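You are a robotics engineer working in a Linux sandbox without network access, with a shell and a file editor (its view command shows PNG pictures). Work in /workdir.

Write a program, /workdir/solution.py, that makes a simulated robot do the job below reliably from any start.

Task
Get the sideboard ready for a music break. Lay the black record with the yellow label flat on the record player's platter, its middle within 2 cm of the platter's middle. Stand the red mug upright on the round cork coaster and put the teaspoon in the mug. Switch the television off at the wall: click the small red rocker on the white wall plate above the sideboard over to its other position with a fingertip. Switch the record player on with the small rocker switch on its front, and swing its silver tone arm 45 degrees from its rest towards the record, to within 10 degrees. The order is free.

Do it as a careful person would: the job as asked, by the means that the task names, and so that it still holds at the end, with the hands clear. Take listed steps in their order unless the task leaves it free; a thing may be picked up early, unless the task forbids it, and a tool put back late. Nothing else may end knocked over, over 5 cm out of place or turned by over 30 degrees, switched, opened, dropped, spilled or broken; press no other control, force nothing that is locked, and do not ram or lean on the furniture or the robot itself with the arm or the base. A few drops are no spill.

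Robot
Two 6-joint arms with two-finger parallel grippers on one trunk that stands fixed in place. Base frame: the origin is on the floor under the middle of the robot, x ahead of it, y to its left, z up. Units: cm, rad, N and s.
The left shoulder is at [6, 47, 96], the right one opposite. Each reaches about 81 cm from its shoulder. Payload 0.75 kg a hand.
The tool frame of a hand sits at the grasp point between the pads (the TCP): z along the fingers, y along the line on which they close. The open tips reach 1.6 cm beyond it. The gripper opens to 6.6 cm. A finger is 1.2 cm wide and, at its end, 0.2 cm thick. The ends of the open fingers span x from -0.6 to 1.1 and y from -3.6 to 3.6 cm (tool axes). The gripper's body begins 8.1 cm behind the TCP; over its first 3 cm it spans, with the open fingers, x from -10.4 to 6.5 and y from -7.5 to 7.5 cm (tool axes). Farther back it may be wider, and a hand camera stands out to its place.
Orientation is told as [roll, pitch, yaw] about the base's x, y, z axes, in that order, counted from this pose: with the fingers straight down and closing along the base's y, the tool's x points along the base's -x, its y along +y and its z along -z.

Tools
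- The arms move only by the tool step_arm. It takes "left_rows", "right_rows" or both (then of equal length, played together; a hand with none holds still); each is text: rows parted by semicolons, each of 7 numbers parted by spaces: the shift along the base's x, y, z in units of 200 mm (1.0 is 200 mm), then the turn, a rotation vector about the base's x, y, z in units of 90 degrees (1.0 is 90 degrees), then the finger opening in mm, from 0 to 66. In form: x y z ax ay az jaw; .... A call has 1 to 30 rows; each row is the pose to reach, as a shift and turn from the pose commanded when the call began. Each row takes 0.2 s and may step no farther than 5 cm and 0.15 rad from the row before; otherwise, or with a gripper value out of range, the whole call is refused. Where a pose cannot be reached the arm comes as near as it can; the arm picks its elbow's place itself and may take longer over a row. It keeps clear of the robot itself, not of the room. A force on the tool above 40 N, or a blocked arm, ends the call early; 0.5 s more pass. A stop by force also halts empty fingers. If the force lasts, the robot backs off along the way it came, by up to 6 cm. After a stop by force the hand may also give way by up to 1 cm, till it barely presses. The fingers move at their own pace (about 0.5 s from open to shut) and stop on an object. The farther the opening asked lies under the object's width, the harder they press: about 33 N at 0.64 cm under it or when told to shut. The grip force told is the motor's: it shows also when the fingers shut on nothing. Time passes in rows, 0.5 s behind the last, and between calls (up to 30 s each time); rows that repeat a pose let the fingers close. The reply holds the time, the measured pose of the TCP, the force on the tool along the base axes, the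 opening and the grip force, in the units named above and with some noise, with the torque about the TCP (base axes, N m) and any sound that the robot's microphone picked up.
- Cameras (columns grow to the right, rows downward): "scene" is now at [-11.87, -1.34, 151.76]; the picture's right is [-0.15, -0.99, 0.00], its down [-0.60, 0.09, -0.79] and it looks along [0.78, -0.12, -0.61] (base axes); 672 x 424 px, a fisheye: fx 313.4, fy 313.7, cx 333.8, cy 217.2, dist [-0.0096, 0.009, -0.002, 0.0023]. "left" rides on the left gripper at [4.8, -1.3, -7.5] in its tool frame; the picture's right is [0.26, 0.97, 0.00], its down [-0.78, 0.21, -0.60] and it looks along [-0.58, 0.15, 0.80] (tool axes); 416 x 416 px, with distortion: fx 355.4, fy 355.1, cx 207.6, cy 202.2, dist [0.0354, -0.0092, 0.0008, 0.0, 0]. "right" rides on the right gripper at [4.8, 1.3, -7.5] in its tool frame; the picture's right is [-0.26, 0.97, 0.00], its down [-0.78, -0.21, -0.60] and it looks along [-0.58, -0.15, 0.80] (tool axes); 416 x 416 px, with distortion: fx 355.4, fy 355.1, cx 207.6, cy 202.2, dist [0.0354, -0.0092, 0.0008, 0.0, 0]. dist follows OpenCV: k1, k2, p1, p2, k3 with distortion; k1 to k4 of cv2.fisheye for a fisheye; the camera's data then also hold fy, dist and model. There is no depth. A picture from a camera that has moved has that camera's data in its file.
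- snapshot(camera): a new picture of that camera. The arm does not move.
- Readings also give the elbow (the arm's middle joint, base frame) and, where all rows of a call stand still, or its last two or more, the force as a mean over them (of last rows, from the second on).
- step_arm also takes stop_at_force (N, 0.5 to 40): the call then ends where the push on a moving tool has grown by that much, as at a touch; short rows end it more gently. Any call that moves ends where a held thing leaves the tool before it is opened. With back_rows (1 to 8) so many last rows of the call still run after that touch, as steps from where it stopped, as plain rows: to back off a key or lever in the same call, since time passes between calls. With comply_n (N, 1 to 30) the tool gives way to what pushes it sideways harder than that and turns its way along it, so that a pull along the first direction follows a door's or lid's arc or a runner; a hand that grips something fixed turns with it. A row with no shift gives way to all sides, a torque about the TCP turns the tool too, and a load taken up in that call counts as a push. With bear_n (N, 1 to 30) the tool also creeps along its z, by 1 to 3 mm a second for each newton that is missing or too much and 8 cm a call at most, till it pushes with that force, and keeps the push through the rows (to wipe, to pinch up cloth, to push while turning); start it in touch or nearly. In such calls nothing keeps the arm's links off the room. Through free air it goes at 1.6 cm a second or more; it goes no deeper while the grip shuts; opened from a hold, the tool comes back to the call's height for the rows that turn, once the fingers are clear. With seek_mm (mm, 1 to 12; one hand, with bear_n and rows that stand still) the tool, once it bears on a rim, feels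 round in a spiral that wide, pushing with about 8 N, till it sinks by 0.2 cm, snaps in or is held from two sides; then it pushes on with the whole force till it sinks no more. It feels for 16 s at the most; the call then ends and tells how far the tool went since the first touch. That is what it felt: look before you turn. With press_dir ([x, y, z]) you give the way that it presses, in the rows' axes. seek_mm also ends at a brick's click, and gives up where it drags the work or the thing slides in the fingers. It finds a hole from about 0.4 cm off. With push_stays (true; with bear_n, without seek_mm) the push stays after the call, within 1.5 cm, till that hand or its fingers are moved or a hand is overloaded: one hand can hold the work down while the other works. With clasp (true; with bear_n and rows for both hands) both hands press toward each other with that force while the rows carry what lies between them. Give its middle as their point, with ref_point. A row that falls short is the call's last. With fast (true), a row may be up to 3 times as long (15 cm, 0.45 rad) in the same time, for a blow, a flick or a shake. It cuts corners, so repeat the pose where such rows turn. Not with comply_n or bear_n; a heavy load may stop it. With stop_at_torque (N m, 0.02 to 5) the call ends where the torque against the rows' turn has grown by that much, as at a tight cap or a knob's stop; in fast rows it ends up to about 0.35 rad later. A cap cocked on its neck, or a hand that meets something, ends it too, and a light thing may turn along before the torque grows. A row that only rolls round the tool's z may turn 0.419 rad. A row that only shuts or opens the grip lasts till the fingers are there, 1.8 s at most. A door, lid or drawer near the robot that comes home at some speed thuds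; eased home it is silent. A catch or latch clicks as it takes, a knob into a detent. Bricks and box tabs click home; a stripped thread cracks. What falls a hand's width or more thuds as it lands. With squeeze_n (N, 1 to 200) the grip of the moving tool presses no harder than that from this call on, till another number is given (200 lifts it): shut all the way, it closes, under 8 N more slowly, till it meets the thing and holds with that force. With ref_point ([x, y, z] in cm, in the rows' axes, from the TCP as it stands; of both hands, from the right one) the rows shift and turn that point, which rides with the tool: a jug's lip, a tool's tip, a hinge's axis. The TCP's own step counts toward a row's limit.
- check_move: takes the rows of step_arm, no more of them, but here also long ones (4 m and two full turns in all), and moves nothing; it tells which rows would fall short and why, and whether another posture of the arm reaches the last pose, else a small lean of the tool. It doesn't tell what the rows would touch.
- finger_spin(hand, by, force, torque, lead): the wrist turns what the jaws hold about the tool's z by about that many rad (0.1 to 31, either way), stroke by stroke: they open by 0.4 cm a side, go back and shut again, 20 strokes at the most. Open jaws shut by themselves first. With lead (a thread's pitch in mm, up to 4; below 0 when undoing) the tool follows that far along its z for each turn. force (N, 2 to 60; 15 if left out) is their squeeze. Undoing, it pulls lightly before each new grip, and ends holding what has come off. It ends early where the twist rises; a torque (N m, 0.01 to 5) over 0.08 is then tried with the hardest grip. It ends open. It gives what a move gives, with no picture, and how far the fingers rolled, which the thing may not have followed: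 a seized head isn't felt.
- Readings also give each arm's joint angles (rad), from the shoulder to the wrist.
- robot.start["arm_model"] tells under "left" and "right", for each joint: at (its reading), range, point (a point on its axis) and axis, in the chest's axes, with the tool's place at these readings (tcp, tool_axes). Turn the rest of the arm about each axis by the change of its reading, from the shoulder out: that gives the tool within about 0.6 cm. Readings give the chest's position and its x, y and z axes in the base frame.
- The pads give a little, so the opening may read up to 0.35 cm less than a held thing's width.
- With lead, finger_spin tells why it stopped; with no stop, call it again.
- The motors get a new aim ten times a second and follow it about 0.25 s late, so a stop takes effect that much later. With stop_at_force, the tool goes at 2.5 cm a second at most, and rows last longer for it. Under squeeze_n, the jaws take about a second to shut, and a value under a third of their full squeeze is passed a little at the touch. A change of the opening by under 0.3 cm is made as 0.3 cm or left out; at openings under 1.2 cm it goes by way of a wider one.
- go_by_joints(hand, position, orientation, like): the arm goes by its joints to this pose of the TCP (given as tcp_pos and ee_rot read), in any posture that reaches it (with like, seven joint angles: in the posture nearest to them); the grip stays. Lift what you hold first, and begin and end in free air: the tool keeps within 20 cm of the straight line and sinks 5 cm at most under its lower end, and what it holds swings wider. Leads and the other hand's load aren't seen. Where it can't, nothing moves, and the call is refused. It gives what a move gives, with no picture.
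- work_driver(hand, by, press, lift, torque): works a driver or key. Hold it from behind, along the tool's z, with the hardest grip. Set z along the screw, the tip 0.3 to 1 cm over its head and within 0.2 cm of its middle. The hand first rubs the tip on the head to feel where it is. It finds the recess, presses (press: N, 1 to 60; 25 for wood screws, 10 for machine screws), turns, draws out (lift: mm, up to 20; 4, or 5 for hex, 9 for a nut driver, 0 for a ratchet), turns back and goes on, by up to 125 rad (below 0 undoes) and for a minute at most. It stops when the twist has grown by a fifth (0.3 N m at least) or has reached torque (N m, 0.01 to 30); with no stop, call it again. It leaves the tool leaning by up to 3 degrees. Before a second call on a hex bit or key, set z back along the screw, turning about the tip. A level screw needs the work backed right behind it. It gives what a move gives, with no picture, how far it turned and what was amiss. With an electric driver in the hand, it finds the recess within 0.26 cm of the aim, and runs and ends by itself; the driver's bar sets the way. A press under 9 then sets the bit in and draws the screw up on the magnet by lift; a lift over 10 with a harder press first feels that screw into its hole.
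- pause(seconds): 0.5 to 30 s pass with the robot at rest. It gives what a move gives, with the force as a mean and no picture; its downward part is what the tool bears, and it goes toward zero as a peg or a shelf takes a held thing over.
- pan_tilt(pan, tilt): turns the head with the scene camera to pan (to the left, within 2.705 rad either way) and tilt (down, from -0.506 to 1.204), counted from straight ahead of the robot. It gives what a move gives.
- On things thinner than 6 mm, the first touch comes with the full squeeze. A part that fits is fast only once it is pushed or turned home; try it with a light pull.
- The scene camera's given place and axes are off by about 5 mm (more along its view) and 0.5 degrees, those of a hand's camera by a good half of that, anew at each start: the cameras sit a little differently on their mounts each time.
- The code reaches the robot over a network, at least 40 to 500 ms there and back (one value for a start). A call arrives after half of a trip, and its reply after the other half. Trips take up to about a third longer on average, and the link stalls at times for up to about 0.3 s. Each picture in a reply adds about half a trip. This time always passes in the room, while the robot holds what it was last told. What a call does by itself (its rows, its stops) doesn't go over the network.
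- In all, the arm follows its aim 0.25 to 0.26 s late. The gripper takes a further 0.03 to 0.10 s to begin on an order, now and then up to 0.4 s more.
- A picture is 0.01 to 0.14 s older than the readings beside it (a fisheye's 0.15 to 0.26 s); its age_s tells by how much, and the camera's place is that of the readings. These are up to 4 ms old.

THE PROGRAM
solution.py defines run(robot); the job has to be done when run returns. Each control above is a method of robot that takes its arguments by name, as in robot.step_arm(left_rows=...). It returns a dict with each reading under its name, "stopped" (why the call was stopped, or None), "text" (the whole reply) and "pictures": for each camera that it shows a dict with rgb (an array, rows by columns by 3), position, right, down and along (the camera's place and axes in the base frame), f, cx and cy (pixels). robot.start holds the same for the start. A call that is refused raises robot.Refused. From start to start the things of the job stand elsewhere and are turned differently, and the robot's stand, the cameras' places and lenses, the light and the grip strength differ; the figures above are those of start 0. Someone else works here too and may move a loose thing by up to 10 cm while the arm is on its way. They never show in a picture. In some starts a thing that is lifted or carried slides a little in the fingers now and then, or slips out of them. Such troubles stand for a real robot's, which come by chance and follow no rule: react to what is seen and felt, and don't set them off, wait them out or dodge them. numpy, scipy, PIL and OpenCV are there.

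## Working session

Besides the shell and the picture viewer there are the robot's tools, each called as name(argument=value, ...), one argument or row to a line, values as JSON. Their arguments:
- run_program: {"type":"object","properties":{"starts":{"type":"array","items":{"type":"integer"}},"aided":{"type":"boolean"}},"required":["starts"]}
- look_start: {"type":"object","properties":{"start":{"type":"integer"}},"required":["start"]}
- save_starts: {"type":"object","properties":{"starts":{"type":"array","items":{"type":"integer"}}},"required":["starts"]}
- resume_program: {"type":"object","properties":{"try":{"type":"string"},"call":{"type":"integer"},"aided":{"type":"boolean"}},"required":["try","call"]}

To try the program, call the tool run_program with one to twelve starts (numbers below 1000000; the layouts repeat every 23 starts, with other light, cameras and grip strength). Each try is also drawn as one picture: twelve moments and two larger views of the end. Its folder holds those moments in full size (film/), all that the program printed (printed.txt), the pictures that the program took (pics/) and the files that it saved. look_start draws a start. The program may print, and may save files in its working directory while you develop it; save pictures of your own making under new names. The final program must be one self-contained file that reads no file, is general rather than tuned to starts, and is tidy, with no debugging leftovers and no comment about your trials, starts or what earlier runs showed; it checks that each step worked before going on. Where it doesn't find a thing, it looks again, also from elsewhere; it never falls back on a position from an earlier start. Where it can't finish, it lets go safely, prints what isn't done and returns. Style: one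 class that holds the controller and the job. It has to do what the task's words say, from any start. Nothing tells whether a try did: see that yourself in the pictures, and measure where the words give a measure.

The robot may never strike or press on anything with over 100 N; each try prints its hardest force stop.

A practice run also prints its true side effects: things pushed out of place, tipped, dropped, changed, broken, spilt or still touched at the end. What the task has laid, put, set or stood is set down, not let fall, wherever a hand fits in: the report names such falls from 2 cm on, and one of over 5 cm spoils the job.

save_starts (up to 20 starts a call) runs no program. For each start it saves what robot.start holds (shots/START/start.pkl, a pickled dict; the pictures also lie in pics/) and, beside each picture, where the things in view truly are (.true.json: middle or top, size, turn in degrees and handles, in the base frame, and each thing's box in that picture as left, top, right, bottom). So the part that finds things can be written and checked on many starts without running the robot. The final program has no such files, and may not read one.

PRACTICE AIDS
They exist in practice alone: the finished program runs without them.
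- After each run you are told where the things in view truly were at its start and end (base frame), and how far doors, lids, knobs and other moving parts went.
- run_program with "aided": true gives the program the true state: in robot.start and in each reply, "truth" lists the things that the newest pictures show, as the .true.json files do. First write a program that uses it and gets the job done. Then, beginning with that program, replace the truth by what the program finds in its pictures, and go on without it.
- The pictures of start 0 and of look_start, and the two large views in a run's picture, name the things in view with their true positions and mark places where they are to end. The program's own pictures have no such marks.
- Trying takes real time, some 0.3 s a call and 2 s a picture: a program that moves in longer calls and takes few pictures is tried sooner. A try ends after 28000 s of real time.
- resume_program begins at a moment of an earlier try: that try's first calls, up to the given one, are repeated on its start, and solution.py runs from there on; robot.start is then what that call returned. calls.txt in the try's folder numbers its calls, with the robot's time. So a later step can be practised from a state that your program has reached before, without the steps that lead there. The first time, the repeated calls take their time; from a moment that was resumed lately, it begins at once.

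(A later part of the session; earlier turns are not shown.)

```bash
cd /workdir/dev; cat c_move.py; cat tail_dev.py
```

```text
    # ------------------------------------------------------------ planning

    def tool_at(self, hand, joints):
        """True poses of the wrist's root and the tool at these joint readings."""
        base, play = self.arm_base(hand, self.errors), self.errors[self.slots[hand + ' play']]
        elbow, wrist, tool = links(hand, joints + self.errors[self.slots[hand + ' joints']])
        return base @ elbow, base @ wrist, base @ tool @ frame(play[:3], play[3:])

    def joints_for(self, hand, pose, near=None):
        """The joint readings that give a true tool pose: all of them, or the one nearest to near."""
        play = self.errors[self.slots[hand + ' play']]
        pose = inverse(self.arm_base(hand, self.errors)) @ pose @ inverse(frame(play[:3], play[3:]))
        found = [wrap(joints - self.errors[self.slots[hand + ' joints']]) for joints in postures(hand, pose)]
        found = [joints for joints in found if (joints > JOINT_LOW).all() and (joints < JOINT_HIGH).all()]
        if near is None:
            return found
        return min(found, key=lambda joints: abs(joints - near).sum(), default=None)

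    def obstacles(self, without=()):
        """All planes of the standing solids, and the row at which each solid begins."""
        carried = [name for name, (parent, _) in self.nodes.items() if parent in HANDS]
        planes = [planes for _, planes in self.solids([*without, *carried])]
        return np.vstack(planes), np.cumsum([0] + [len(p) for p in planes[:-1]])

    def load_of(self, hand):
        """Points of what a hand carries, in its tool frame."""
        name = self.held[hand]
        return hull_points(name, inverse(self.pose(hand)) @ self.pose(name)) if name else np.zeros((0, 3))

    def clearance(self, hand, joints, obstacles, body):
        """How far the forearm and the points that ride on the tool keep from the obstacles."""
        elbow, wrist, tool = self.tool_at(hand, joints)
        forearm = np.linspace(elbow[:3, 3], wrist[:3, 3], 6)[1:]
        return min(gap(obstacles, apply(tool, body)), gap(obstacles, forearm) - 4.5)

    def rate(self, hand, stroke, obstacles, body, least=0.5):
        """Rates a straight stroke through some poses: (score, joints along it), or None if it can't be done."""
        best = None
        for joints in self.joints_for(hand, stroke[0]):
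            path = [joints]
            for pose in stroke[1:]:
                joints = self.joints_for(hand, pose, joints)
                if joints is None or abs(joints - path[-1]).max() > 0.9:
                    break
                path.append(joints)
            else:
                score = min(map(comfort, path)) - 0.05 * abs(path[0][[3, 5]]).sum()
                if min(map(comfort, path)) > 0.4 and (best is None or score > best[0]):
                    best = score, path
        if best is None:
            return None
        room = min(self.clearance(hand, joints, obstacles, body) for joints in best[1])
        return (best[0] + min(room - least, 2.5) / 2, best[1]) if room >= least else None

    def way_is_clear(self, hand, start, goal, obstacles, body):
        """Whether the arm may go straight by its joints; near the ends it may be as close as they are."""
        path = np.linspace(start, goal, int(abs(goal - start) @ [16, 16, 12, 4, 6, 4]) + 3)
        tools = np.array([self.tool_at(hand, joints)[2] for joints in path])
        if self.held[hand] in ('mug', 'record'):
            upright = (inverse(self.pose(hand)) @ self.pose(self.held[hand]))[:3, 2]
            if (tools[:, 2, :3] @ upright).min() < np.cos(42 * DEG):
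                return False
        room = np.array([self.clearance(hand, joints, obstacles, body) for joints in path])
        needed = [room[end] - 0.5 + 0.1 * np.linalg.norm(tools[:, :3, 3] - tools[end, :3, 3], axis=1) for end in (0, -1)]
        return (room >= np.minimum(3.0, np.minimum(*needed))).all()

    def routes(self, hand, goal):
        """Clear ways to a posture, as lists of postures, the short ones first."""
        start, obstacles = self.joints[hand], self.obstacles()
        body = np.vstack([hand_points(self.opening[hand]), self.load_of(hand)])
        stops = [start, goal]
        for end, (rise, inward) in itertools.product((start, goal), ((6, 0), (12, 5), (20, 12), (8, 14))):
            pose = self.tool_at(hand, end)[2]
            pose[:3, 3] += rise * UP + inward * unit((SHOULDER[hand] - pose[:3, 3]) * (1, 1, 0))
            stops.append(self.joints_for(hand, pose, end))
        stops += [(a + b) / 2 - (0, 0.15, 0, 0, 0, 0) for a, b in zip(stops[2:6], stops[6:]) if a is not None and b is not None]
        for share, rise in itertools.product((0.25, 0.5, 0.75), (2, 8)):
            between = line(raised(self.pose(hand), rise), raised(self.tool_at(hand, goal)[2], rise))
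            stops += self.joints_for(hand, between[int(share * len(between))])
        stops = stops[:2] + [q for q in stops[2:] + [PARKED[hand]]
                             if q is not None and self.clearance(hand, q, obstacles, body) > 3]
        ways = [(0, *middle, 1) for count in range(4) for middle in itertools.permutations(range(2, len(stops)), count)]
        cost = np.array([[0.6 + np.linalg.norm((a - b) * (2, 2, 2, 1, 1, 1)) for b in stops] for a in stops])
        if self.held[hand]:                     # a load is carried low
            cost += 0.1 * np.maximum([links(hand, q)[2][2, 3] - self.place(hand)[2] for q in stops], 0)
        clear = {}
        for way in sorted(ways, key=lambda way: cost[way[:-1], way[1:]].sum()):
            legs = list(zip(way, way[1:]))
            if all(clear.get(leg, True) for leg in legs):
                for a, b in legs:
                    if (a, b) not in clear:
                        clear[a, b] = self.way_is_clear(hand, stops[a], stops[b], obstacles, body)
                if all(clear[leg] for leg in legs):
                    yield [stops[k] for k in way[1:]]

    def viewpoints(self, hand, target, distance, sights, owner, least=4.0):
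        """Rated postures from which a hand's camera sees a point above the fingertips.

        sights are the (azimuth, tilt) pairs along which it may look.
        """
        obstacles, body = self.obstacles(), hand_points(WIDE)
        to_tool = inverse(self.nodes[hand + ' camera'][1] @ spin(0, 11 * DEG))
        found = []
        for azimuth, tilt in sights:
            camera = backed(pointing(target, azimuth * DEG, tilt * DEG), distance)
            if self.visible(np.array([target]), camera[:3, 3], owner, 1.5)[0]:
                for roll in np.arange(0, 360, 30) * DEG:
                    rated = self.rate(hand, [camera @ spin(2, roll) @ to_tool], obstacles, body, least)
                    found += [(rated[0] - 0.004 * tilt, rated[1][0])] if rated else []
        return found

    # ------------------------------------------------------------ moving

    def command(self, call, **arguments):
        reply = getattr(self.robot, call)(**arguments)
        self.take_readings(reply)
        return reply

    def note_motion(self, hand, heading):
        """Friction keeps each joint behind its aim, on the side from which it came."""
        self.heading[hand] = heading
        self.aim[hand] = self.joints[hand] + JOINT_LAG * heading

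    def go_by_joints(self, hand, goal):
        """One straight leg in joint space, halved where the tool would swing far off the line."""
        start = self.joints[hand]
        track = np.array([links(hand, joints)[2][:3, 3] for joints in np.linspace(start, goal, 13)])
        if (np.linalg.norm(track - np.linspace(track[0], track[-1], 13), axis=1).max() > 15
                or track[:, 2].min() < min(track[[0, -1], 2]) - 3.5):
            self.go_by_joints(hand, (start + goal) / 2)
            return self.go_by_joints(hand, goal)
        heading = np.clip(self.heading[hand] + (goal - start) / (0.1 * DEG), -1, 1)
        aim = np.clip(goal + JOINT_LAG * heading - JOINT_SAG, JOINT_LOW, JOINT_HIGH)
        pose = links(hand, aim)[2] @ spin(1, np.pi)
        reply = self.command('go_by_joints', hand=hand, position=pose[:3, 3].tolist(),
                             orientation=Rotation.from_matrix(pose[:3, :3]).as_euler('xyz').tolist(),
                             like=np.insert(aim * JOINT_SIGN[hand], 2, 0).tolist())
        self.note_motion(hand, heading)
        if reply['stopped']:
            raise RuntimeError(f"the {hand} arm was stopped on its way ({reply['stopped']})")

    def travel(self, hand, goal):
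        """Takes an arm through free air to a posture."""
        for _ in range(4):
            if abs(goal - self.joints[hand]).max() < 2 * DEG:
                return
            for route in itertools.islice(self.routes(hand, goal), 6):
                before = self.joints[hand]
                try:
                    for posture in route:
                        self.go_by_joints(hand, posture)
                    return
                except self.robot.Refused:
                    if abs(before - self.joints[hand]).max() > DEG:
                        break
            else:
                break
        raise RuntimeError(f'the {hand} arm finds no clear way')

    def glide(self, hand, *goals, step=1.0, touch=False, **options):
        """Moves a tool along straight lines through true poses; returns how far short of the last it ends.

        With touch it may end against something, so that its aim lies beyond it.
        """
        poses = [self.pose(hand)]
        for goal in goals:
            poses += line(poses[-1], goal, step)
        joints, heading = self.joints_for(hand, poses[0], self.joints[hand]), self.heading[hand]
        joints, aims = self.joints[hand] if joints is None else joints, [links(hand, self.aim[hand])[2]]
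        for pose in poses[1:]:
            wanted = self.joints_for(hand, pose, joints)
            if wanted is None or abs(wanted - joints).max() > 0.8:
                raise RuntimeError(f'the {hand} arm cannot follow its line')
            joints, heading = wanted, np.clip(heading + (wanted - joints) / (0.1 * DEG), -1, 1)
            aims += line(aims[-1], links(hand, joints + JOINT_LAG * heading)[2], 2.5)
        for first in range(0, len(aims) - 1, 30):
            rows = [[*(aim[:3, 3] - aims[first][:3, 3]) / 20, *turn_of(aim @ inverse(aims[first])) / (90 * DEG),
                     10 * self.jaws[hand]] for aim in aims[first + 1:first + 31]]
            text = '; '.join(' '.join(f'{value:.5f}' for value in row) for row in rows)
            stopped = self.command('step_arm', **{hand + '_rows': text}, **options)['stopped']
            if stopped:
                break
        self.note_motion(hand, heading)
        if touch and not stopped:
            self.aim[hand] = joints + JOINT_LAG * heading
        if stopped and 'stop_at_force' not in options:
            raise RuntimeError(f'the {hand} arm was stopped ({stopped})')
        return np.linalg.norm(self.place(hand) - goals[-1][:3, 3])

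    def settle(self, hand, *goals, within=0.15):
        """Glides to a pose in free air and corrects what friction and sag leave over."""
        short = self.glide(hand, *goals)
        for slack in (1, 1.3, 1.8):
            if short > within * slack:
                short = self.glide(hand, goals[-1])

    def set_jaws(self, hand, opening, squeeze=200):
        if opening != self.jaws[hand]:
            self.jaws[hand] = opening
            self.command('step_arm', **{hand + '_rows': f'0 0 0 0 0 0 {10 * opening:.1f}'}, squeeze_n=squeeze)

    def withdraw(self, hand):
        """Draws a hand away from its work: upward if it points down, else backward."""
        tool = self.pose(hand)
        if tool[2, 2] < -np.cos(47 * DEG):
            self.glide(hand, raised(tool, 3), raised(backed(tool, 3), 5))
        else:
            self.glide(hand, backed(tool, 4), raised(backed(tool, 6), 4))
        self.set_jaws(hand, WIDE)

    def park(self, hand):
        self.travel(hand, PARKED[hand])

import pickle, traceback, time
class Dev(MusicBreak):
    "practice only: logs calls and views"
    LOG, VIEWS = [], []
    def say(self, *a): print(f"[{self.reply['t']:.0f}]", *a, file=self.out, flush=True)
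    def command(self, call, **k):
        r = super().command(call, **k)
        self.LOG.append((call, k, {n: v for n, v in r.items() if n != 'pictures'}))
        h = k.get('hand') or ('left' if 'left_rows' in k else 'right')
        tx = r['text']; snd = [l for l in tx.split('\n') if 'sound' in l.lower() or 'click' in l or 'thud' in l]
        self.say(' ', len(self.LOG), call[:4], h[0], self.place(h).round(2), 'jaw', self.opening[h], 'F', r[h + '_ft_force'], r['stopped'] or '', *snd)
        return r
    def snapshot(self, eye):
        v = super().snapshot(eye); v['n'] = len(self.VIEWS)
        self.VIEWS.append(dict(eye=eye, picture=v['picture'], fits=[], reply={n: x for n, x in self.reply.items() if n != 'pictures'}, before=self.state()))
        return v
    def state(self):
        import copy
        return copy.deepcopy({k: v for k, v in self.__dict__.items() if k not in ('robot', 'out', 'reply', 'overview')})
    def learn(self, view, names=LANDMARKS):
        view.pop('fit', None); view['shares'] = {}
        ok = super().learn(view, names)
        if 'fit' in view:
            self.VIEWS[view['n']]['fits'].append(dict(fit=view['fit'], ok=ok, poses={n: self.pose(n) for n in [*self.nodes, *HANDS]}))
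            self.say('view', view['n'], view['eye'], {k: round(float(x), 2) for k, x in view['shares'].items()}, 'z2 %.0f' % view['fit'][-1], 'ok' if ok else 'NONE')
        return ok
    def find(self, view, name):
        ok = super().find(view, name)
        self.say('find', view['n'], name, ok, 'score %.2f' % view.get('scores', {}).get(name, 0), *((self.place(name).round(2), round(yaw_of(self.pose(name)) / DEG)) if ok else ()))
        return ok
    def best_turn(self, view, pose, yaws, cue, *a, **k):
        r = super().best_turn(view, pose, yaws, cue, *a, **k); self.say('turn', view['n'], cue, '%.1f %.2f' % (r[0] / DEG, r[1])); return r
    def match(self, view, names):
        r = super().match(view, names)
        if len(names) == 1 and 'rocker' in names[0] and view['eye'] != 'scene': self.say('   match', r[2])
        return r
    def see_through(self, chore):
        def logged():
            try: return chore()
            except Exception as e:
                self.say('!!', repr(e)); raise
        return super().see_through(logged)
    def glide(self, hand, *goals, **k):
        d = super().glide(hand, *goals, **k)
        self.say('   glide err', (self.place(hand) - goals[-1][:3, 3]).round(2), 'rot %.1f' % (np.linalg.norm(turn_of(inverse(self.pose(hand)) @ goals[-1])) / DEG))
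        return d
def _wrap(n):
    def f(self, *a, **k):
        self.say('>>', n, *[x for x in a if isinstance(x, (str, float))])
        r = getattr(MusicBreak, n)(self, *a, **k)
        if isinstance(r, (int, float, bool, np.floating, np.bool_)): self.say('<<', n, r)
        return r
    return f
for _n in 'inspect push_record set_aside pick set_down swing_tone_arm tone_arm_angle rocker_side press_rocker search holds lay_record stand_mug put_spoon_in'.split():
    if hasattr(MusicBreak, _n): setattr(Dev, _n, _wrap(_n))
def run(robot):
    np.set_printoptions(precision=2, suppress=True, linewidth=200)
    Dev.out = open('trace.txt', 'w'); Dev.LOG, Dev.VIEWS = [], []
    job = Dev(robot)
    try:
        job.work()
    except Exception:
        print(traceback.format_exc()[-700:])
    pickle.dump(dict(start=robot.start, log=Dev.LOG, views=Dev.VIEWS, end=job.state()), open('log.pkl', 'wb'))
```

```bash
cd /workdir/dev; cat d_job.py
```

```text
    # ------------------------------------------------------------ finding the things

    def enter(self, view, name):
        """Finds a thing in a picture, along with what belongs to it."""
        if not self.find(view, name):
            return False
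        if name == 'player':
            self.put('tone arm', frame(TONE_PIVOT), np.zeros(6), 'player')
            self.put('player rocker', frame(PLAYER_ROCKER), [0.05] * 3 + [0, ROCKER_THROW, 0], 'player')
        if name == 'record' and self.place(name)[2] > BOARD + 3 and self.miss('record') > 25:
            self.put('jar', self.pose(name), np.zeros(6))
        if name == 'mug':
            pose = self.pose(name)
            yaw, _ = self.best_turn(view, pose, np.arange(0, 360, 5), 'red', HANDLE_LINE, body=SHAPES[name][0])
            self.put(name, pose @ spin(2, yaw), [0.4, 0.4, 0, 0, 0, 0])
        return True

    def best_turn(self, view, pose, yaws, cue, points, beside=(), body=None):
        """The turn about a pose's z at which points show a cue best, against those beside them, and how well."""
        eye = self.place(view['camera'])

        def shown(points, yaw):
            world = apply(pose @ spin(2, yaw * DEG), points)
            pixels = self.pixels(view, world)
            seen = sample(view['free'], pixels) > 0.99
            if body:
                seen &= ~hidden_by(body['planes'] @ inverse(pose), 2 * world - eye, eye, 0.3)
            return np.where(seen, np.minimum(sample(view['cues'][cue], pixels), 0.5), np.nan)

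        scores = [np.nan_to_num(shown(points, yaw) - np.max([shown(side, yaw) for side in beside] or [0], 0)).mean()
                  for yaw in yaws]
        scores = ndimage.gaussian_filter1d(scores, 1)
        return yaws[np.argmax(scores)] * DEG, scores.max()

    def survey(self):
        """Parks the arms and takes a picture with the head camera."""
        for hand in HANDS:
            self.park(hand)
        self.overview = self.snapshot('scene')
        self.learn(self.overview)
        return self.overview

    def search(self, *names):
        """Finds things with the head camera, turned if need be, or else with the hands' cameras."""
        missing = names
        for pan, tilt in ((-0.15, 0.85), (0.35, 0.7), (-0.55, 0.7)):
            if missing:
                self.command('pan_tilt', pan=pan, tilt=tilt)
                view = self.survey()
                missing = [name for name in missing if not self.enter(view, name)]
        for y in (-37, -57, -17, 3) if 'player' in self.nodes and 'wall plate' in self.nodes else ():
            if missing:
                view = self.view_of(apply(self.pose('player'), (0, y, 0)), 42, 'room', ALL_ROUND)
                missing = [name for name in missing if not self.enter(view, name)]
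        if missing:
            self.ruled_out.clear()
            raise RuntimeError('cannot find the ' + ' or the '.join(missing))

    def use(self, hand):
        """Gets an arm ready: the other one parked, its own errors learnt from a few different looks."""
        self.park(HANDS[hand == 'right'])
        self.set_jaws(hand, WIDE)
        if hand in self.calibrated:
            return
        options = [self.viewpoints(hand, apply(self.pose(name), point), 37, ALL_ROUND, name, least=7)
                   for name, point in (('player', (2, -4, 8)), ('record', (0, 0, 0))) if name in self.nodes]
        used, good = [], 0
        for found in [found for found in options if found] * 6:
            used.append(max(found, key=lambda o: o[0] + 0.6 * min([2] + [np.linalg.norm(o[1] - q) for q in used]))[1])
            self.travel(hand, used[-1])
            good += bool(self.look(hand))
            if good == 3:
                return self.calibrated.add(hand)
        raise RuntimeError(f'the {hand} camera cannot make out the player')

    def view_of(self, target, distance, owner, sights):
        """Takes a picture of a point with a hand's camera, from a side not tried before."""
        for hand in sorted(HANDS, key=lambda h: np.linalg.norm(target - SHOULDER[h]) - 12 * (h in self.calibrated)):
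            options = self.viewpoints(hand, target, distance, sights, owner)
            if options and hand not in self.calibrated:
                self.use(hand)
                options = self.viewpoints(hand, target, distance, sights, owner)
            if options:
                break
        else:
            raise RuntimeError(f'neither hand can get a view of the {owner}')
        self.use(hand)
        tried = self.tried_views.setdefault(owner, [])
        tried.append(max(options, key=lambda o: o[0] - 0.15 * np.linalg.norm(o[1] - self.joints[hand])
                         - sum(np.linalg.norm(o[1] - q) < 0.7 for q in tried))[1])
        self.travel(hand, tried[-1])
        view = self.snapshot(hand)
        self.learn(view, [name for name in LANDMARKS if name != owner])
        return view

    def inspect(self, name, sights=ALL_ROUND):
        """Measures a loose thing from close by, and returns the picture."""
        for attempt in range(6):
            if name not in self.nodes:
                self.search(name)
            place = self.place(name)
            view = self.view_of(place + UP * (MUG_HEIGHT - 2) * (name == 'mug'), 30, name, sights)
            if self.enter(view, name):
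                return view
            if attempt:
                self.ruled_out.setdefault(name, []).append(place)
        raise RuntimeError(f'cannot make out the {name}')

    # ------------------------------------------------------------ carrying

    def best_placing(self, hand, name, support, held, near, obstacles):
        """The best way to set down a thing held like this: (score, tool poses on its support, joints)."""
        base, body = self.pose(support), hand_points(JAWS_TO_LEAVE[name])
        around, load = self.obstacles([name, support]), hull_points(name, held)
        load = load[apply(inverse(held), load)[:, 2] > 0.5] if name == 'mug' else load[:0]
        best = None
        for liking, stroke in placings(name, held, support):
            poses = [base @ pose for pose in stroke]
            rated = self.rate(hand, poses, obstacles, body[body[:, 2] < -0.5])
            if rated:
                room = min(gap(around, apply(pose, load)) for pose in poses) if len(load) else 1
                score = rated[0] + liking - 0.12 * np.linalg.norm(rated[1][0] - near) + min(room, 1)
                if room > 0.15 and (best is None or score > best[0]):
                    best = score, stroke, rated[1][0]
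        return best

    def plan(self, name, support):
        """The best way to take a thing so that it can be set down: (hand, tool poses on it, joints), or None."""
        pose, obstacles, picks = self.pose(name), self.obstacles([name]), []
        body = hand_points(JAWS_TO_TAKE[name])
        for hand, (liking, stroke) in itertools.product(HANDS, grasps(name)):
            rated = self.rate(hand, [pose @ p for p in stroke], obstacles, body[body[:, 2] < -0.5])
            if rated and self.clearance(hand, rated[1][0], obstacles, hand_points(WIDE)) > 1:
                picks.append((rated[0] + liking + 0.3 * (hand in self.calibrated), hand, stroke, rated[1][0]))
        plans = []
        for score, hand, stroke, joints in sorted(picks, key=lambda pick: -pick[0]):
            placing = self.best_placing(hand, name, support, in_hand(name, stroke[-1]), joints, obstacles)
            plans += [(score + placing[0], hand, stroke, joints)] if placing else []
            if len(plans) == 25:
                break
        return max(plans, key=lambda plan: plan[0])[1:] if plans else None

    def pick(self, name, hand, stroke, joints):
        """Goes to a thing, looks whether it is still there, takes it and lifts it."""
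        self.use(hand)
        self.travel(hand, joints)
        self.loosen(name, [0.3, 0.3, 0, 0, 0, 0.02 * (name == 'spoon')])
        if name not in self.look(hand, name):
            raise RuntimeError(f'the {name} is no longer where it was')
        _, near, grip = [self.pose(name) @ pose for pose in stroke]
        self.set_jaws(hand, JAWS_TO_TAKE[name])
        self.settle(hand, near)
        if self.glide(hand, grip, step=0.6) > 0.9:
            raise RuntimeError(f'something is in the way at the {name}')
        self.set_jaws(hand, 0)
        held = in_hand(name, inverse(self.pose(name)) @ self.pose(hand))
        self.put(name, held, [0.25] * 3 + [2 * DEG] * 3, hand)
        self.held[hand], self.taken_from = name, grip
        self.glide(hand, raised(grip, 4.5))
        if not self.holds(hand):
            raise RuntimeError(f'the {name} is not in the fingers')

    def holds(self, hand):
        """Whether a hand still has its load, by the jaws' width and by sight; learns how the load sits."""
        name = self.held[hand]
        least, most = HELD_WIDTH[name]
        if not least < self.opening[hand] < most:
            return False
        self.loosen(name, [0.4] * 3 + [4 * DEG] * 3)
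        return any(name in self.look(eye, name) for eye in (hand, 'scene')) or name != 'record'

    def set_down(self, name, support, hand):
        """Takes the held thing to its place, lets go and draws back."""
        held = inverse(self.pose(hand)) @ self.pose(name)
        placing = self.best_placing(hand, name, support, held, self.joints[hand], self.obstacles())
        if placing is None:
            raise RuntimeError(f'there is no way to set the {name} down')
        self.travel(hand, placing[2])
        if not self.holds(hand):
            raise RuntimeError(f'the {name} has left the fingers')
        self.look('scene', name)
        slid = held @ inverse(self.pose(name)) @ self.pose(hand)
        _, near, end = [self.pose(support) @ pose @ slid for pose in placing[1]]
        self.settle(hand, near, within=0.3)
        self.glide(hand, end, step=0.5, touch=True)
        lying = self.pose(name)
        self.release(hand)
        if support in TOP_OF:
            level = self.place(support)[2] + TOP_OF[support]
            self.put(name, frame((*lying[:2, 3], level)) @ spin(2, yaw_of(lying)), [0.6, 0.6, 0, 0, 0, 0])
        self.withdraw(hand)

    def release(self, hand):
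        name, self.held[hand] = self.held[hand], None
        self.set_jaws(hand, JAWS_TO_LEAVE[name])
        self.forget(name)

    def carry(self, name, support):
        """Moves a thing that has just been measured; False where neither arm can."""
        plan = self.plan(name, support)
        if plan is not None:
            self.pick(name, *plan)
            self.set_down(name, support, plan[0])
        return plan is not None

    def free_spots(self, name):
        """Places where the sideboard is seen to be bare, first those that both arms reach well."""
        view, obstacles = self.survey(), self.obstacles([name, 'room'])
        bare = colour_classes(view['rgb'])['bare']
        places = apply(self.pose('player'), block(np.arange(-12, 17, 4), np.arange(-72, -20, 4), [0]))
        places = [place for place in places
                  if gap(obstacles, place + np.vstack([drum(4.5, 0.1, 9), drum(2, 0.1, 9)])) > 1.5
                  and sample(bare, self.pixels(view, place + np.vstack([ring(4.5, 0), ring(2, 0)]))).mean() > 0.9]
        return sorted(places, key=lambda place: max(np.linalg.norm(place - SHOULDER[hand]) for hand in HANDS))

    def set_aside(self, name, then):
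        """Moves a thing to a free spot, such that it or another one can then be brought to its place."""
        node, places = self.nodes[name], self.free_spots(name)
        for place, yaw in itertools.product(places[:6], (0, 90, 180, 270, 45, 135, 225, 315)):
            self.put('free spot', frame(place) @ spin(2, yaw * DEG), np.zeros(6))
            self.nodes[name] = self.nodes['free spot']
            helps = gap(self.obstacles([name, 'room']), hull_points(name, self.pose(name))) > 1
            helps = helps and self.plan(then, GOES_TO[then]) is not None
            self.nodes[name] = node
            if helps and self.carry(name, 'free spot'):
                return
        raise RuntimeError(f'neither arm can bring the {then} to the {GOES_TO[then]}')

    def best_stroke(self, options, opening, name):
        """Of (liking, tool poses, tag) the best for either hand: (hand, tag, joints at its start)."""
        obstacles, body, rated = self.obstacles([name]), hand_points(opening), []
        for (liking, stroke, tag), hand in itertools.product(options, HANDS):
            entry = self.rate(hand, stroke, obstacles, body[body[:, 2] < -1])
            if entry and self.clearance(hand, entry[1][0], obstacles, hand_points(WIDE)) > 1:
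                rated.append((entry[0] + liking + 0.3 * (hand in self.calibrated), hand, tag, entry[1][0]))
        if not rated:
            raise RuntimeError(f'cannot reach the {name}')
        hand, tag, joints = max(rated, key=lambda entry: entry[0])[1:]
        self.use(hand)
        self.travel(hand, joints)
        self.look(hand)
        return hand, tag

    def push_record(self):
        """Slides the record to the platter's middle, with two fingertips against its rim."""
        def stroke(tilt, roll):
            goal = self.place('platter')
            start = np.r_[self.place('record')[:2], goal[2]]
            azimuth = np.arctan2(goal[1] - start[1], goal[0] - start[0])
            tool = pointing((0, 0, 0), 0, tilt * DEG, roll * DEG)
            pad = apply(tool, np.linspace(*finger(1, 0, FINGER[:2]).reshape(2, 4, 3), 20).reshape(-1, 3))
            level = pad[:, 2].min() + 0.85
            leading = pad[np.argmax(pad[:, 0] - 4 * abs(pad[:, 2] - level)), 0]
            touching = spin(2, azimuth) @ frame((-np.sqrt(RECORD_RADIUS ** 2 - 4) - leading, 0, 0.1 - level)) @ tool
            behind = frame(start - 1.3 * spin(2, azimuth)[:3, 0]) @ touching
            return [raised(backed(behind, 2), 4), raised(behind, 2), behind, frame(goal) @ touching]

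        ways = itertools.product(range(-45, 66, 10), (0, 180))
        hand, way = self.best_stroke([(0, stroke(*way), way) for way in ways], 4.0, 'record')
        _, above, behind, end = stroke(*way)
        self.set_jaws(hand, 4.0)
        self.settle(hand, above, behind, within=0.25)
        self.glide(hand, end, step=0.5)
        back = frame(1.2 * unit(behind[:3, 3] - end[:3, 3])) @ end
        self.glide(hand, back, raised(back, 5))
        self.set_jaws(hand, WIDE)
        self.put('record', self.pose('platter'), [0.6, 0.6, 0, 0, 0, 0])

    # ------------------------------------------------------------ tone arm and rockers

    def tone_arm_angle(self):
        """Measures how far the tone arm stands from its rest, toward the record."""
        view = self.view_of(apply(self.pose('player'), TONE_PIVOT + (-8, 3, 0)), 34, 'tone arm', ALL_ROUND)
        tube = block(np.arange(-12.5, -2.5, 0.5), (-0.15, 0, 0.15), [0.8])
        yaw, clearness = self.best_turn(view, self.pose('player') @ frame(TONE_PIVOT), np.arange(-60, 6, 0.5),
                                        'white', tube, [tube + (0, side, 0) for side in (-1.1, 1.1)])
        if clearness < 0.08:
            raise RuntimeError('cannot make out the tone arm')
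        self.nodes['tone arm'] = ('player', frame(TONE_PIVOT) @ spin(2, yaw))
        return -yaw

    def swing_tone_arm(self, start):
        """Takes the tone arm lightly by its pin and leads it round."""
        def stroke(azimuth, tilt, roll):
            pins = [apply(self.pose('player') @ frame(TONE_PIVOT) @ spin(2, -angle), TONE_PIN + (0, 0, 0.2))
                    for angle in np.linspace(start, TONE_GOAL, 7)]
            arc = [backed(pointing(pin, azimuth * DEG, tilt * DEG, roll * DEG), TIP - 0.7) for pin in pins]
            return [raised(backed(arc[0], 4), 2), raised(arc[0], 2), *arc, raised(backed(arc[-1], 3), 5)]

        ways = itertools.product(range(-90, 91, 15), (15, 30, 45), (0, 180))
        hand, way = self.best_stroke([(-0.01 * way[1], stroke(*way), way) for way in ways], 3.0, 'tone arm')
        _, near, pin, *arc, _ = stroke(*way)
        self.set_jaws(hand, 3.0)
        self.settle(hand, near)
        self.settle(hand, pin, within=0.25)
        self.set_jaws(hand, 0, squeeze=12)
        if not 0.4 < self.opening[hand] < 1.2:
            raise RuntimeError("the fingers missed the tone arm's pin")
        self.glide(hand, *arc)
        self.nodes['tone arm'] = ('player', frame(TONE_PIVOT) @ spin(2, -TONE_GOAL))
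        self.set_jaws(hand, 2.6)
        self.withdraw(hand)

    def rocker_side(self, name):
        """Looks from the side which half of a rocker stands out: 1 for the lower, -1 for the upper."""
        view = self.view_of(self.place(name), 20, name, ASIDE)
        parent, seat = self.nodes[name]

        def fit(side):
            self.put(name, frame(seat[:3, 3]) @ spin(1, side * ROCKER_THROW), [0.1] * 3 + [0, DEG, 0], parent)
            return self.match(view, [name])[2].get(name, 0)

        (worse, _), (better, side) = sorted((fit(side), side) for side in (1, -1))
        fit(side)
        if better < max(0.7, worse + 0.15):
            raise RuntimeError(f'cannot make out how the {name} stands')
        self.learn(view, [name])
        return side

    def press_rocker(self, name, side, depth):
        """Presses the half of a rocker that stands out, with the shut fingertips, that far beyond its click."""
        def stroke(azimuth, tilt, roll):
            seat = self.pose(name) @ spin(1, -side * ROCKER_THROW)
            tool = pointing((0, 0, 0), azimuth * DEG, tilt * DEG, roll * DEG)
            tips = apply(tool, np.vstack([finger(jaw, 0, FINGER[:1]) for jaw in (1, -1)]))
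            leading = np.average(tips, 0, np.exp(8 * tips[:, 0]))
            spot = apply(spin(1, -side * ROCKER_THROW), (ROCKER[:, 0].min(), 0, -side * 0.6 * ROCKER[:, 2].max()))
            pressed = frame(spot - leading) @ tool
            return [seat @ pose for pose in (backed(frame((-2, 0, 0)) @ pressed, 3.5), frame((-1.6, 0, 0)) @ pressed,
                                             frame((depth, 0, 0)) @ pressed)]

        ways = itertools.product(range(-30, 31, 15), range(45, 106, 10), (0, 90, 180, -90))
        hand, way = self.best_stroke([(-0.015 * np.hypot(way[0], way[1] - 90), stroke(*way), way) for way in ways], 0, name)
        away, near, pressed = stroke(*way)
        self.set_jaws(hand, 0, squeeze=15)
        self.settle(hand, near, within=0.15)
        self.glide(hand, pressed, step=0.3, touch=True)
        self.glide(hand, near, away)
        self.set_jaws(hand, WIDE)

    # ------------------------------------------------------------ the job
    # Each chore looks first. It returns True if all is as it should be, and else does the next move.

    def find_things(self):
        self.search(*[name for name in ('player', 'wall plate', 'record', 'radio') if name not in self.nodes])
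        for name in ('mug', 'coaster', 'spoon'):
            self.enter(self.overview, name)
        return True

    def lay_record(self):
        self.inspect('record')
        on_platter = self.miss('record') < 7 and abs(self.place('record')[2] - self.place('platter')[2]) < 1.2
        if on_platter and self.miss('record') < 1.2:
            return True
        if on_platter:
            self.push_record()
        elif not self.carry('record', 'platter'):
            self.inspect('mug')
            self.set_aside('mug', then='record')

    def stand_mug(self):
        if 'mug' in self.nodes and 'coaster' in self.nodes and self.miss('mug') < 3:
            for _ in range(2):
                view = self.inspect('mug', ASLANT)
                self.loosen('coaster', [0.5, 0.5, 0, 0, 0, 0])
                if 'coaster' in self.learn(view, ['coaster']):
                    break
            else:
                self.inspect('coaster')
            if self.miss('mug') < 1.3:
                return True
        else:
            self.inspect('coaster')
            self.inspect('mug')
        if not self.carry('mug', 'coaster'):
            self.set_aside('mug', then='mug')

    def put_spoon_in(self):
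        view = self.inspect('mug', ABOVE)
        handle = np.array([[r, 0, MUG_HEIGHT + 1.7 * (r - 3.55)] for r in np.linspace(3.8, 4.7, 7)])
        _, clearness = self.best_turn(view, self.pose('mug'), np.arange(0, 360, 3), 'metal', handle,
                                      [handle + (0, side, 0) for side in (-1.3, 1.3)])
        if 'spoon' not in self.nodes and clearness > 0.22:
            return True
        self.inspect('spoon')
        if not self.carry('spoon', 'mug'):
            self.set_aside('spoon', then='spoon')

    def set_tone_arm(self):
        angle = self.tone_arm_angle()
        if abs(angle - TONE_GOAL) < 6 * DEG:
            return True
        self.swing_tone_arm(angle)

    def switch(self, name):
        side = self.rocker_side(name)
        if side != self.first_side.setdefault(name, side):
            return True
        self.presses[name] = self.presses.get(name, 0) + 1
        self.press_rocker(name, side, min(0.2 * self.presses[name], 0.7))

    def recover(self):
        """After trouble: what is still held goes back to where it was taken, and the hands draw clear."""
        for hand in HANDS:
            if self.held[hand]:
                above = raised(self.taken_from, 4.5)
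                near = np.linalg.norm(self.place(hand) - above[:3, 3]) < 6
                if self.holds(hand) or (near and self.held[hand] == 'record'):
                    if not near:
                        self.travel(hand, self.joints_for(hand, above, self.joints[hand]))
                    self.glide(hand, above, self.taken_from, touch=True)
                self.release(hand)
            if self.jaws[hand] != WIDE:
                self.set_jaws(hand, max(self.jaws[hand], 2.6))
                self.withdraw(hand)

    def see_through(self, chore):
        """Repeats a chore till it is seen to be done; returns the last trouble if it never is."""
        trouble = 'it did not come right'
        for _ in range(10):
            try:
                self.recover()
                if chore():
                    return None
            except (RuntimeError, self.robot.Refused) as error:
                trouble = str(error)
                print('Trying again:', trouble)
        return trouble

    def work(self):
        chores = {'lay the record on the platter': self.lay_record,
                  'stand the mug on the coaster': self.stand_mug,
                  'put the teaspoon in the mug': self.put_spoon_in,
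                  'switch the television off': lambda: self.switch('wall rocker'),
                  'swing the tone arm': self.set_tone_arm,
                  'switch the player on': lambda: self.switch('player rocker')}
        lost = self.see_through(self.find_things)
        undone = {text: lost or self.see_through(chore) for text, chore in chores.items()}
        self.see_through(lambda: bool(self.survey()))
        for text, trouble in undone.items():
            if trouble:
                print(f'Not done: {text} ({trouble}).')
```

```bash
cd /workdir/dev; for f in ed.py rv.py vw.py fr.py off.py o4.py build.sh tr.sh; do echo "## $f"; cat $f; done; ls ../runs ../shots | head -80
```

```text
## ed.py
class Ed:
    def __init__(s,p): s.p='/workdir/dev/'+p;s.s=open(s.p).read()
    def __call__(s,a,b):
        assert s.s.count(a)==1,(s.s.count(a),a);s.s=s.s.replace(a,b);open(s.p,'w').write(s.s)
A,B,C,D,T=(Ed(p) for p in('a_head.py','b_model.py','c_move.py','d_job.py','tail_dev.py'))
## rv.py
"replays a logged view: m,view=redo(L,k)"
from off import *
import copy
def load(run): return pickle.load(open(f'/workdir/runs/{run}/log.pkl','rb'))
def redo(L,k):
    v=L['views'][k];rb=Fake(L['start']);m=MusicBreak(rb);m.__dict__.update(copy.deepcopy(v['before']));m.reply=v['reply'];rb.pic=v['picture']
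    if 'player' in m.nodes and 'platter' not in m.nodes: m.put('platter',frame(PLATTER),np.zeros(6),'player')
    return m,m.snapshot(v['eye'])
## vw.py
"vw.py run cols scale views..: draws the last fit of each logged view"
from off import *
L=pickle.load(open(f'/workdir/runs/{sys.argv[1]}/log.pkl','rb'));ims=[]
for k in map(int,sys.argv[4:]):
    v=L['views'][k];w={'picture':v['picture']}
    if v['fits']: w['fit']=v['fits'][-1]['fit']
    im=draw(w,float(sys.argv[3]));cv2.putText(im,str(k),(4,18),0,.6,(0,255,255),2);ims.append(im)
H=max(i.shape[0] for i in ims);W=max(i.shape[1] for i in ims)
tile([np.pad(i,((0,H-i.shape[0]),(0,W-i.shape[1]),(0,0))) for i in ims],int(sys.argv[2]))
## fr.py
from rv import *
def track(run):
    L=load(run);cmd={};q={};out=[]
    m=MusicBreak(Fake(L['start']))
    for call,k,r in L['log']:
        q0=dict(m.joints);m.take_readings(r)
        if call=='go_by_joints':
            h=k['hand'];P=frame(k['position'],Rotation.from_euler('xyz',k['orientation']).as_rotvec())@spin(1,np.pi);path=[P]
        elif call=='step_arm':
            h='left' if 'left_rows' in k else 'right'
            if h not in cmd: continue
            rows=np.array([[float(x) for x in t.split()] for t in k[h+'_rows'].split(';')]);P0=cmd[h][0];path=[]
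            for w in rows:
                P=frame(turn=w[3:6]*np.pi/2)@P0;P[:3,3]=P0[:3,3]+w[:3]*20;path.append(P)
        else: continue
        if r['stopped']: cmd.pop(h,None);continue
        js=[min(postures(h,p),key=lambda j:abs(wrap(j-m.joints[h])).sum()) for p in path]
        prev=cmd[h][1] if h in cmd else q0[h];cmd[h]=(P,js[-1])
        js=np.array([prev]+js);out.append(dict(h=h,call=call,e=wrap(m.joints[h]-js[-1])/DEG,dq=(m.joints[h]-q0[h])/DEG,dc=(js[-1]-js[0])/DEG,last=(js[-1]-js[max(len(js)-3,0)])/DEG,q=m.joints[h],t=r['t'],w=r[h+'_gripper_width'],run=run))
    return out
if __name__=='__main__':
    for run in sys.argv[1:]:
        O=track(run)
        for h in HANDS:
          for call in ('go_by_joints','step_arm'):
            s=''
            for j in range(6):
                v=[[o['e'][j] for o in O if o['h']==h and o['call']==call and o['dq'][j]*sg>.5 and o['last'][j]*sg>0 and (o['w']>1.5 or o['w']<.02)] for sg in (1,-1)]
                s+=' |'+' '.join('%5.2f~%.2f'%(np.mean(x),np.std(x)) if x else '    -     ' for x in v)
            print(run[4:],h[0],call[:2],s)
## off.py
"offline replay helpers"
import pickle,sys,glob,json,time
src=open('/workdir/dev/a_head.py').read()+open('/workdir/dev/b_model.py').read()+open('/workdir/dev/c_move.py').read()+open('/workdir/dev/d_job.py').read()
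open('/tmp/ab.py','w').write(src);exec(compile(src,'/tmp/ab.py','exec'))
np.set_printoptions(precision=2,suppress=True,linewidth=200)
class Fake:
    def __init__(s,start): s.start=start
    def snapshot(s,camera): return {'pictures':{camera:s.pic}}
def draw(view,scale=1):
    im=(255*(view['picture']['rgb'][:,:,::-1]/255)**.75).astype(np.uint8);im=cv2.resize(im,None,fx=scale,fy=scale,interpolation=cv2.INTER_CUBIC)
    if 'fit' in view:
        px,good,free=view['fit'][:3]
        for u,g,f in zip(px,good,free): cv2.circle(im,tuple(np.round(((u+.5)*scale-.5)*16).astype(int)),14,(0,255,0) if g else (0,0,255) if f else (255,128,0),-1,cv2.LINE_AA,4)
    return im
def tile(ims,cols,out='/workdir/dev/s.png',scale=1):
    ims=ims+[ims[0]*0]*(-len(ims)%cols);cv2.imwrite(out,cv2.resize(np.vstack([np.hstack(ims[i:i+cols]) for i in range(0,len(ims),cols)]),None,fx=scale,fy=scale,interpolation=cv2.INTER_AREA))
LAY=pickle.load(open('/workdir/dev/layouts.pkl','rb'))
TN={'player':'record player','record':'sea songs record','mug':'red mug','coaster':'cork coaster','spoon':'teaspoon','wall plate':'television fused spur switch'}
def err(m,s,n):
    T=LAY[s%23].get(TN[n])
    if T is None or n not in m.nodes: return None
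    p=np.array(T['pivot'] if n=='wall plate' else T['centre'][:2]+[T['foot_top_z'][0]]);e=m.place(n)-p
    if n=='spoon': e[2]=wrap(yaw_of(m.pose(n))-(T['yaw']+90)*DEG)/DEG
    if n=='player': e[2]=yaw_of(m.pose(n))/DEG
    return e
RUNS={0:'005_start0',23:'005_start23',46:'005_start46',3:'006_start3',4:'006_start4',5:'006_start5',8:'006_start8'}
def replay(s):
    L=pickle.load(open(f'/workdir/runs/{RUNS[s]}/log.pkl','rb'));rb=Fake(L[0][1]);m=MusicBreak(rb)
    for n,r in L[1:]:
        if 't' in r: m.take_readings(r)
        if n=='snap':
            (eye,rb.pic),=r['pictures'].items();yield m,eye
def survey(m,v):
    for n in ('player','record','radio','mug','coaster','spoon','wall plate'): m.find(v,n)
    m.put('tone arm',frame(TONE_PIVOT),np.zeros(6),'player');m.put('player rocker',frame(PLAYER_ROCKER),[.1,.1,.1,0,ROCKER_THROW,0],'player')
    m.put('jar',m.pose('record'),np.zeros(6))
## o4.py
from off import *
st=pickle.load(open('../shots/0/start.pkl','rb'))
def world(s):
    m=MusicBreak(Fake(st));T=LAY[s];o=np.array(T['sea songs record']['centre'])-[60,-31,78.1];Z=np.zeros(6)
    m.put('player',frame(o+[52.4,12,69]),Z);m.put('tone arm',frame(TONE_PIVOT),Z,'player');m.put('player rocker',frame(PLAYER_ROCKER),Z,'player')
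    m.put('wall plate',frame(o+[75.5,-29.3,96.8]),Z);m.put('wall rocker',np.eye(4),Z,'wall plate');m.put('radio',frame(o+[54.4,-56,69]),Z)
    for n in('record','jar'): m.put(n,frame(o+[60,-31,78]),Z)
    t=T['red mug'];m.put('mug',frame([*t['centre'][:2],69])@spin(2,t['yaw']*DEG)@frame((-1.65,0,0)),Z)
    m.put('coaster',frame([*T['cork coaster']['centre'][:2],69]),Z);t=T['teaspoon'];m.put('spoon',frame([*t['centre'][:2],69])@spin(2,(t['yaw']+90)*DEG),Z)
    m.calibrated={'right'};return m
def desc(p): z=p[:3,2];return f"az{np.degrees(np.arctan2(z[1],z[0])):.0f} t{np.degrees(np.arccos(-z[2])):.0f}"
def do(m,n,sup=None):
    sup=sup or GOES_TO[n];p=m.plan(n,sup)
    if p is None: return None
    h,stk,q=p;held=in_hand(n,stk[-1]);g=m.pose(n)@stk[-1];b=m.best_placing(h,n,sup,held,q,m.obstacles([n]));e=m.pose(sup)@b[1][-1]
    m.put(n,m.pose('player')@frame(PLATTER) if n=='record' else e@held,np.zeros(6));return f"{n[:3]} {h[0]} {desc(g)}>{desc(e)} {b[0]:.1f}"
def aside(m,n):
    for p in m.free_spots(n)[:12:3]:
        m.put('free spot',frame(p),np.zeros(6));r=do(m,n,'free spot')
        if r: return f'aside {p[:2]} {r}, {do(m,n)}'
def one(s):
    m=world(s);t=time.time();r=do(m,'record');o=[r,do(m,'mug') or aside(m,'mug')] if r else [do(m,'mug'),do(m,'record')];o.append(do(m,'spoon') or aside(m,'spoon'));return s,*o
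if __name__=='__main__':
    from multiprocessing import Pool
    print(links('right',PARKED['right'])[2][:3,3])
    for r in Pool(2).map(one,range(23)): print(*r)
## build.sh
cd /workdir/dev; cat a_head.py b_model.py c_move.py d_job.py tail_${1:-dev}.py > ../solution.py; python -m py_compile ../solution.py
## tr.sh
# tr.sh run from to : trace between robot times, without the plain moves unless $4
awk -v a=$2 -v b=$3 '{t=substr($1,2)+0} t>=a&&t<=b' /workdir/runs/$1/trace.txt | sed 's/np.float64//g; s/  */ /g' | grep -v "${4:-^$}" | grep -v '{} z2 0 NONE' | cut -c1-170
../runs:
003_start0
004_start0
005_start0
005_start23
005_start46
006_start3
006_start4
006_start5
006_start8
007_start3
008_start3
009_start0
009_start1
009_start2
009_start6

../shots:
0
1
10
11
12
13
14
15
16
17
18
19
2
20
21
22
23
24
25
26
27
28
29
3
30
31
32
33
34
35
36
37
38
39
4
5
6
7
8
9
```

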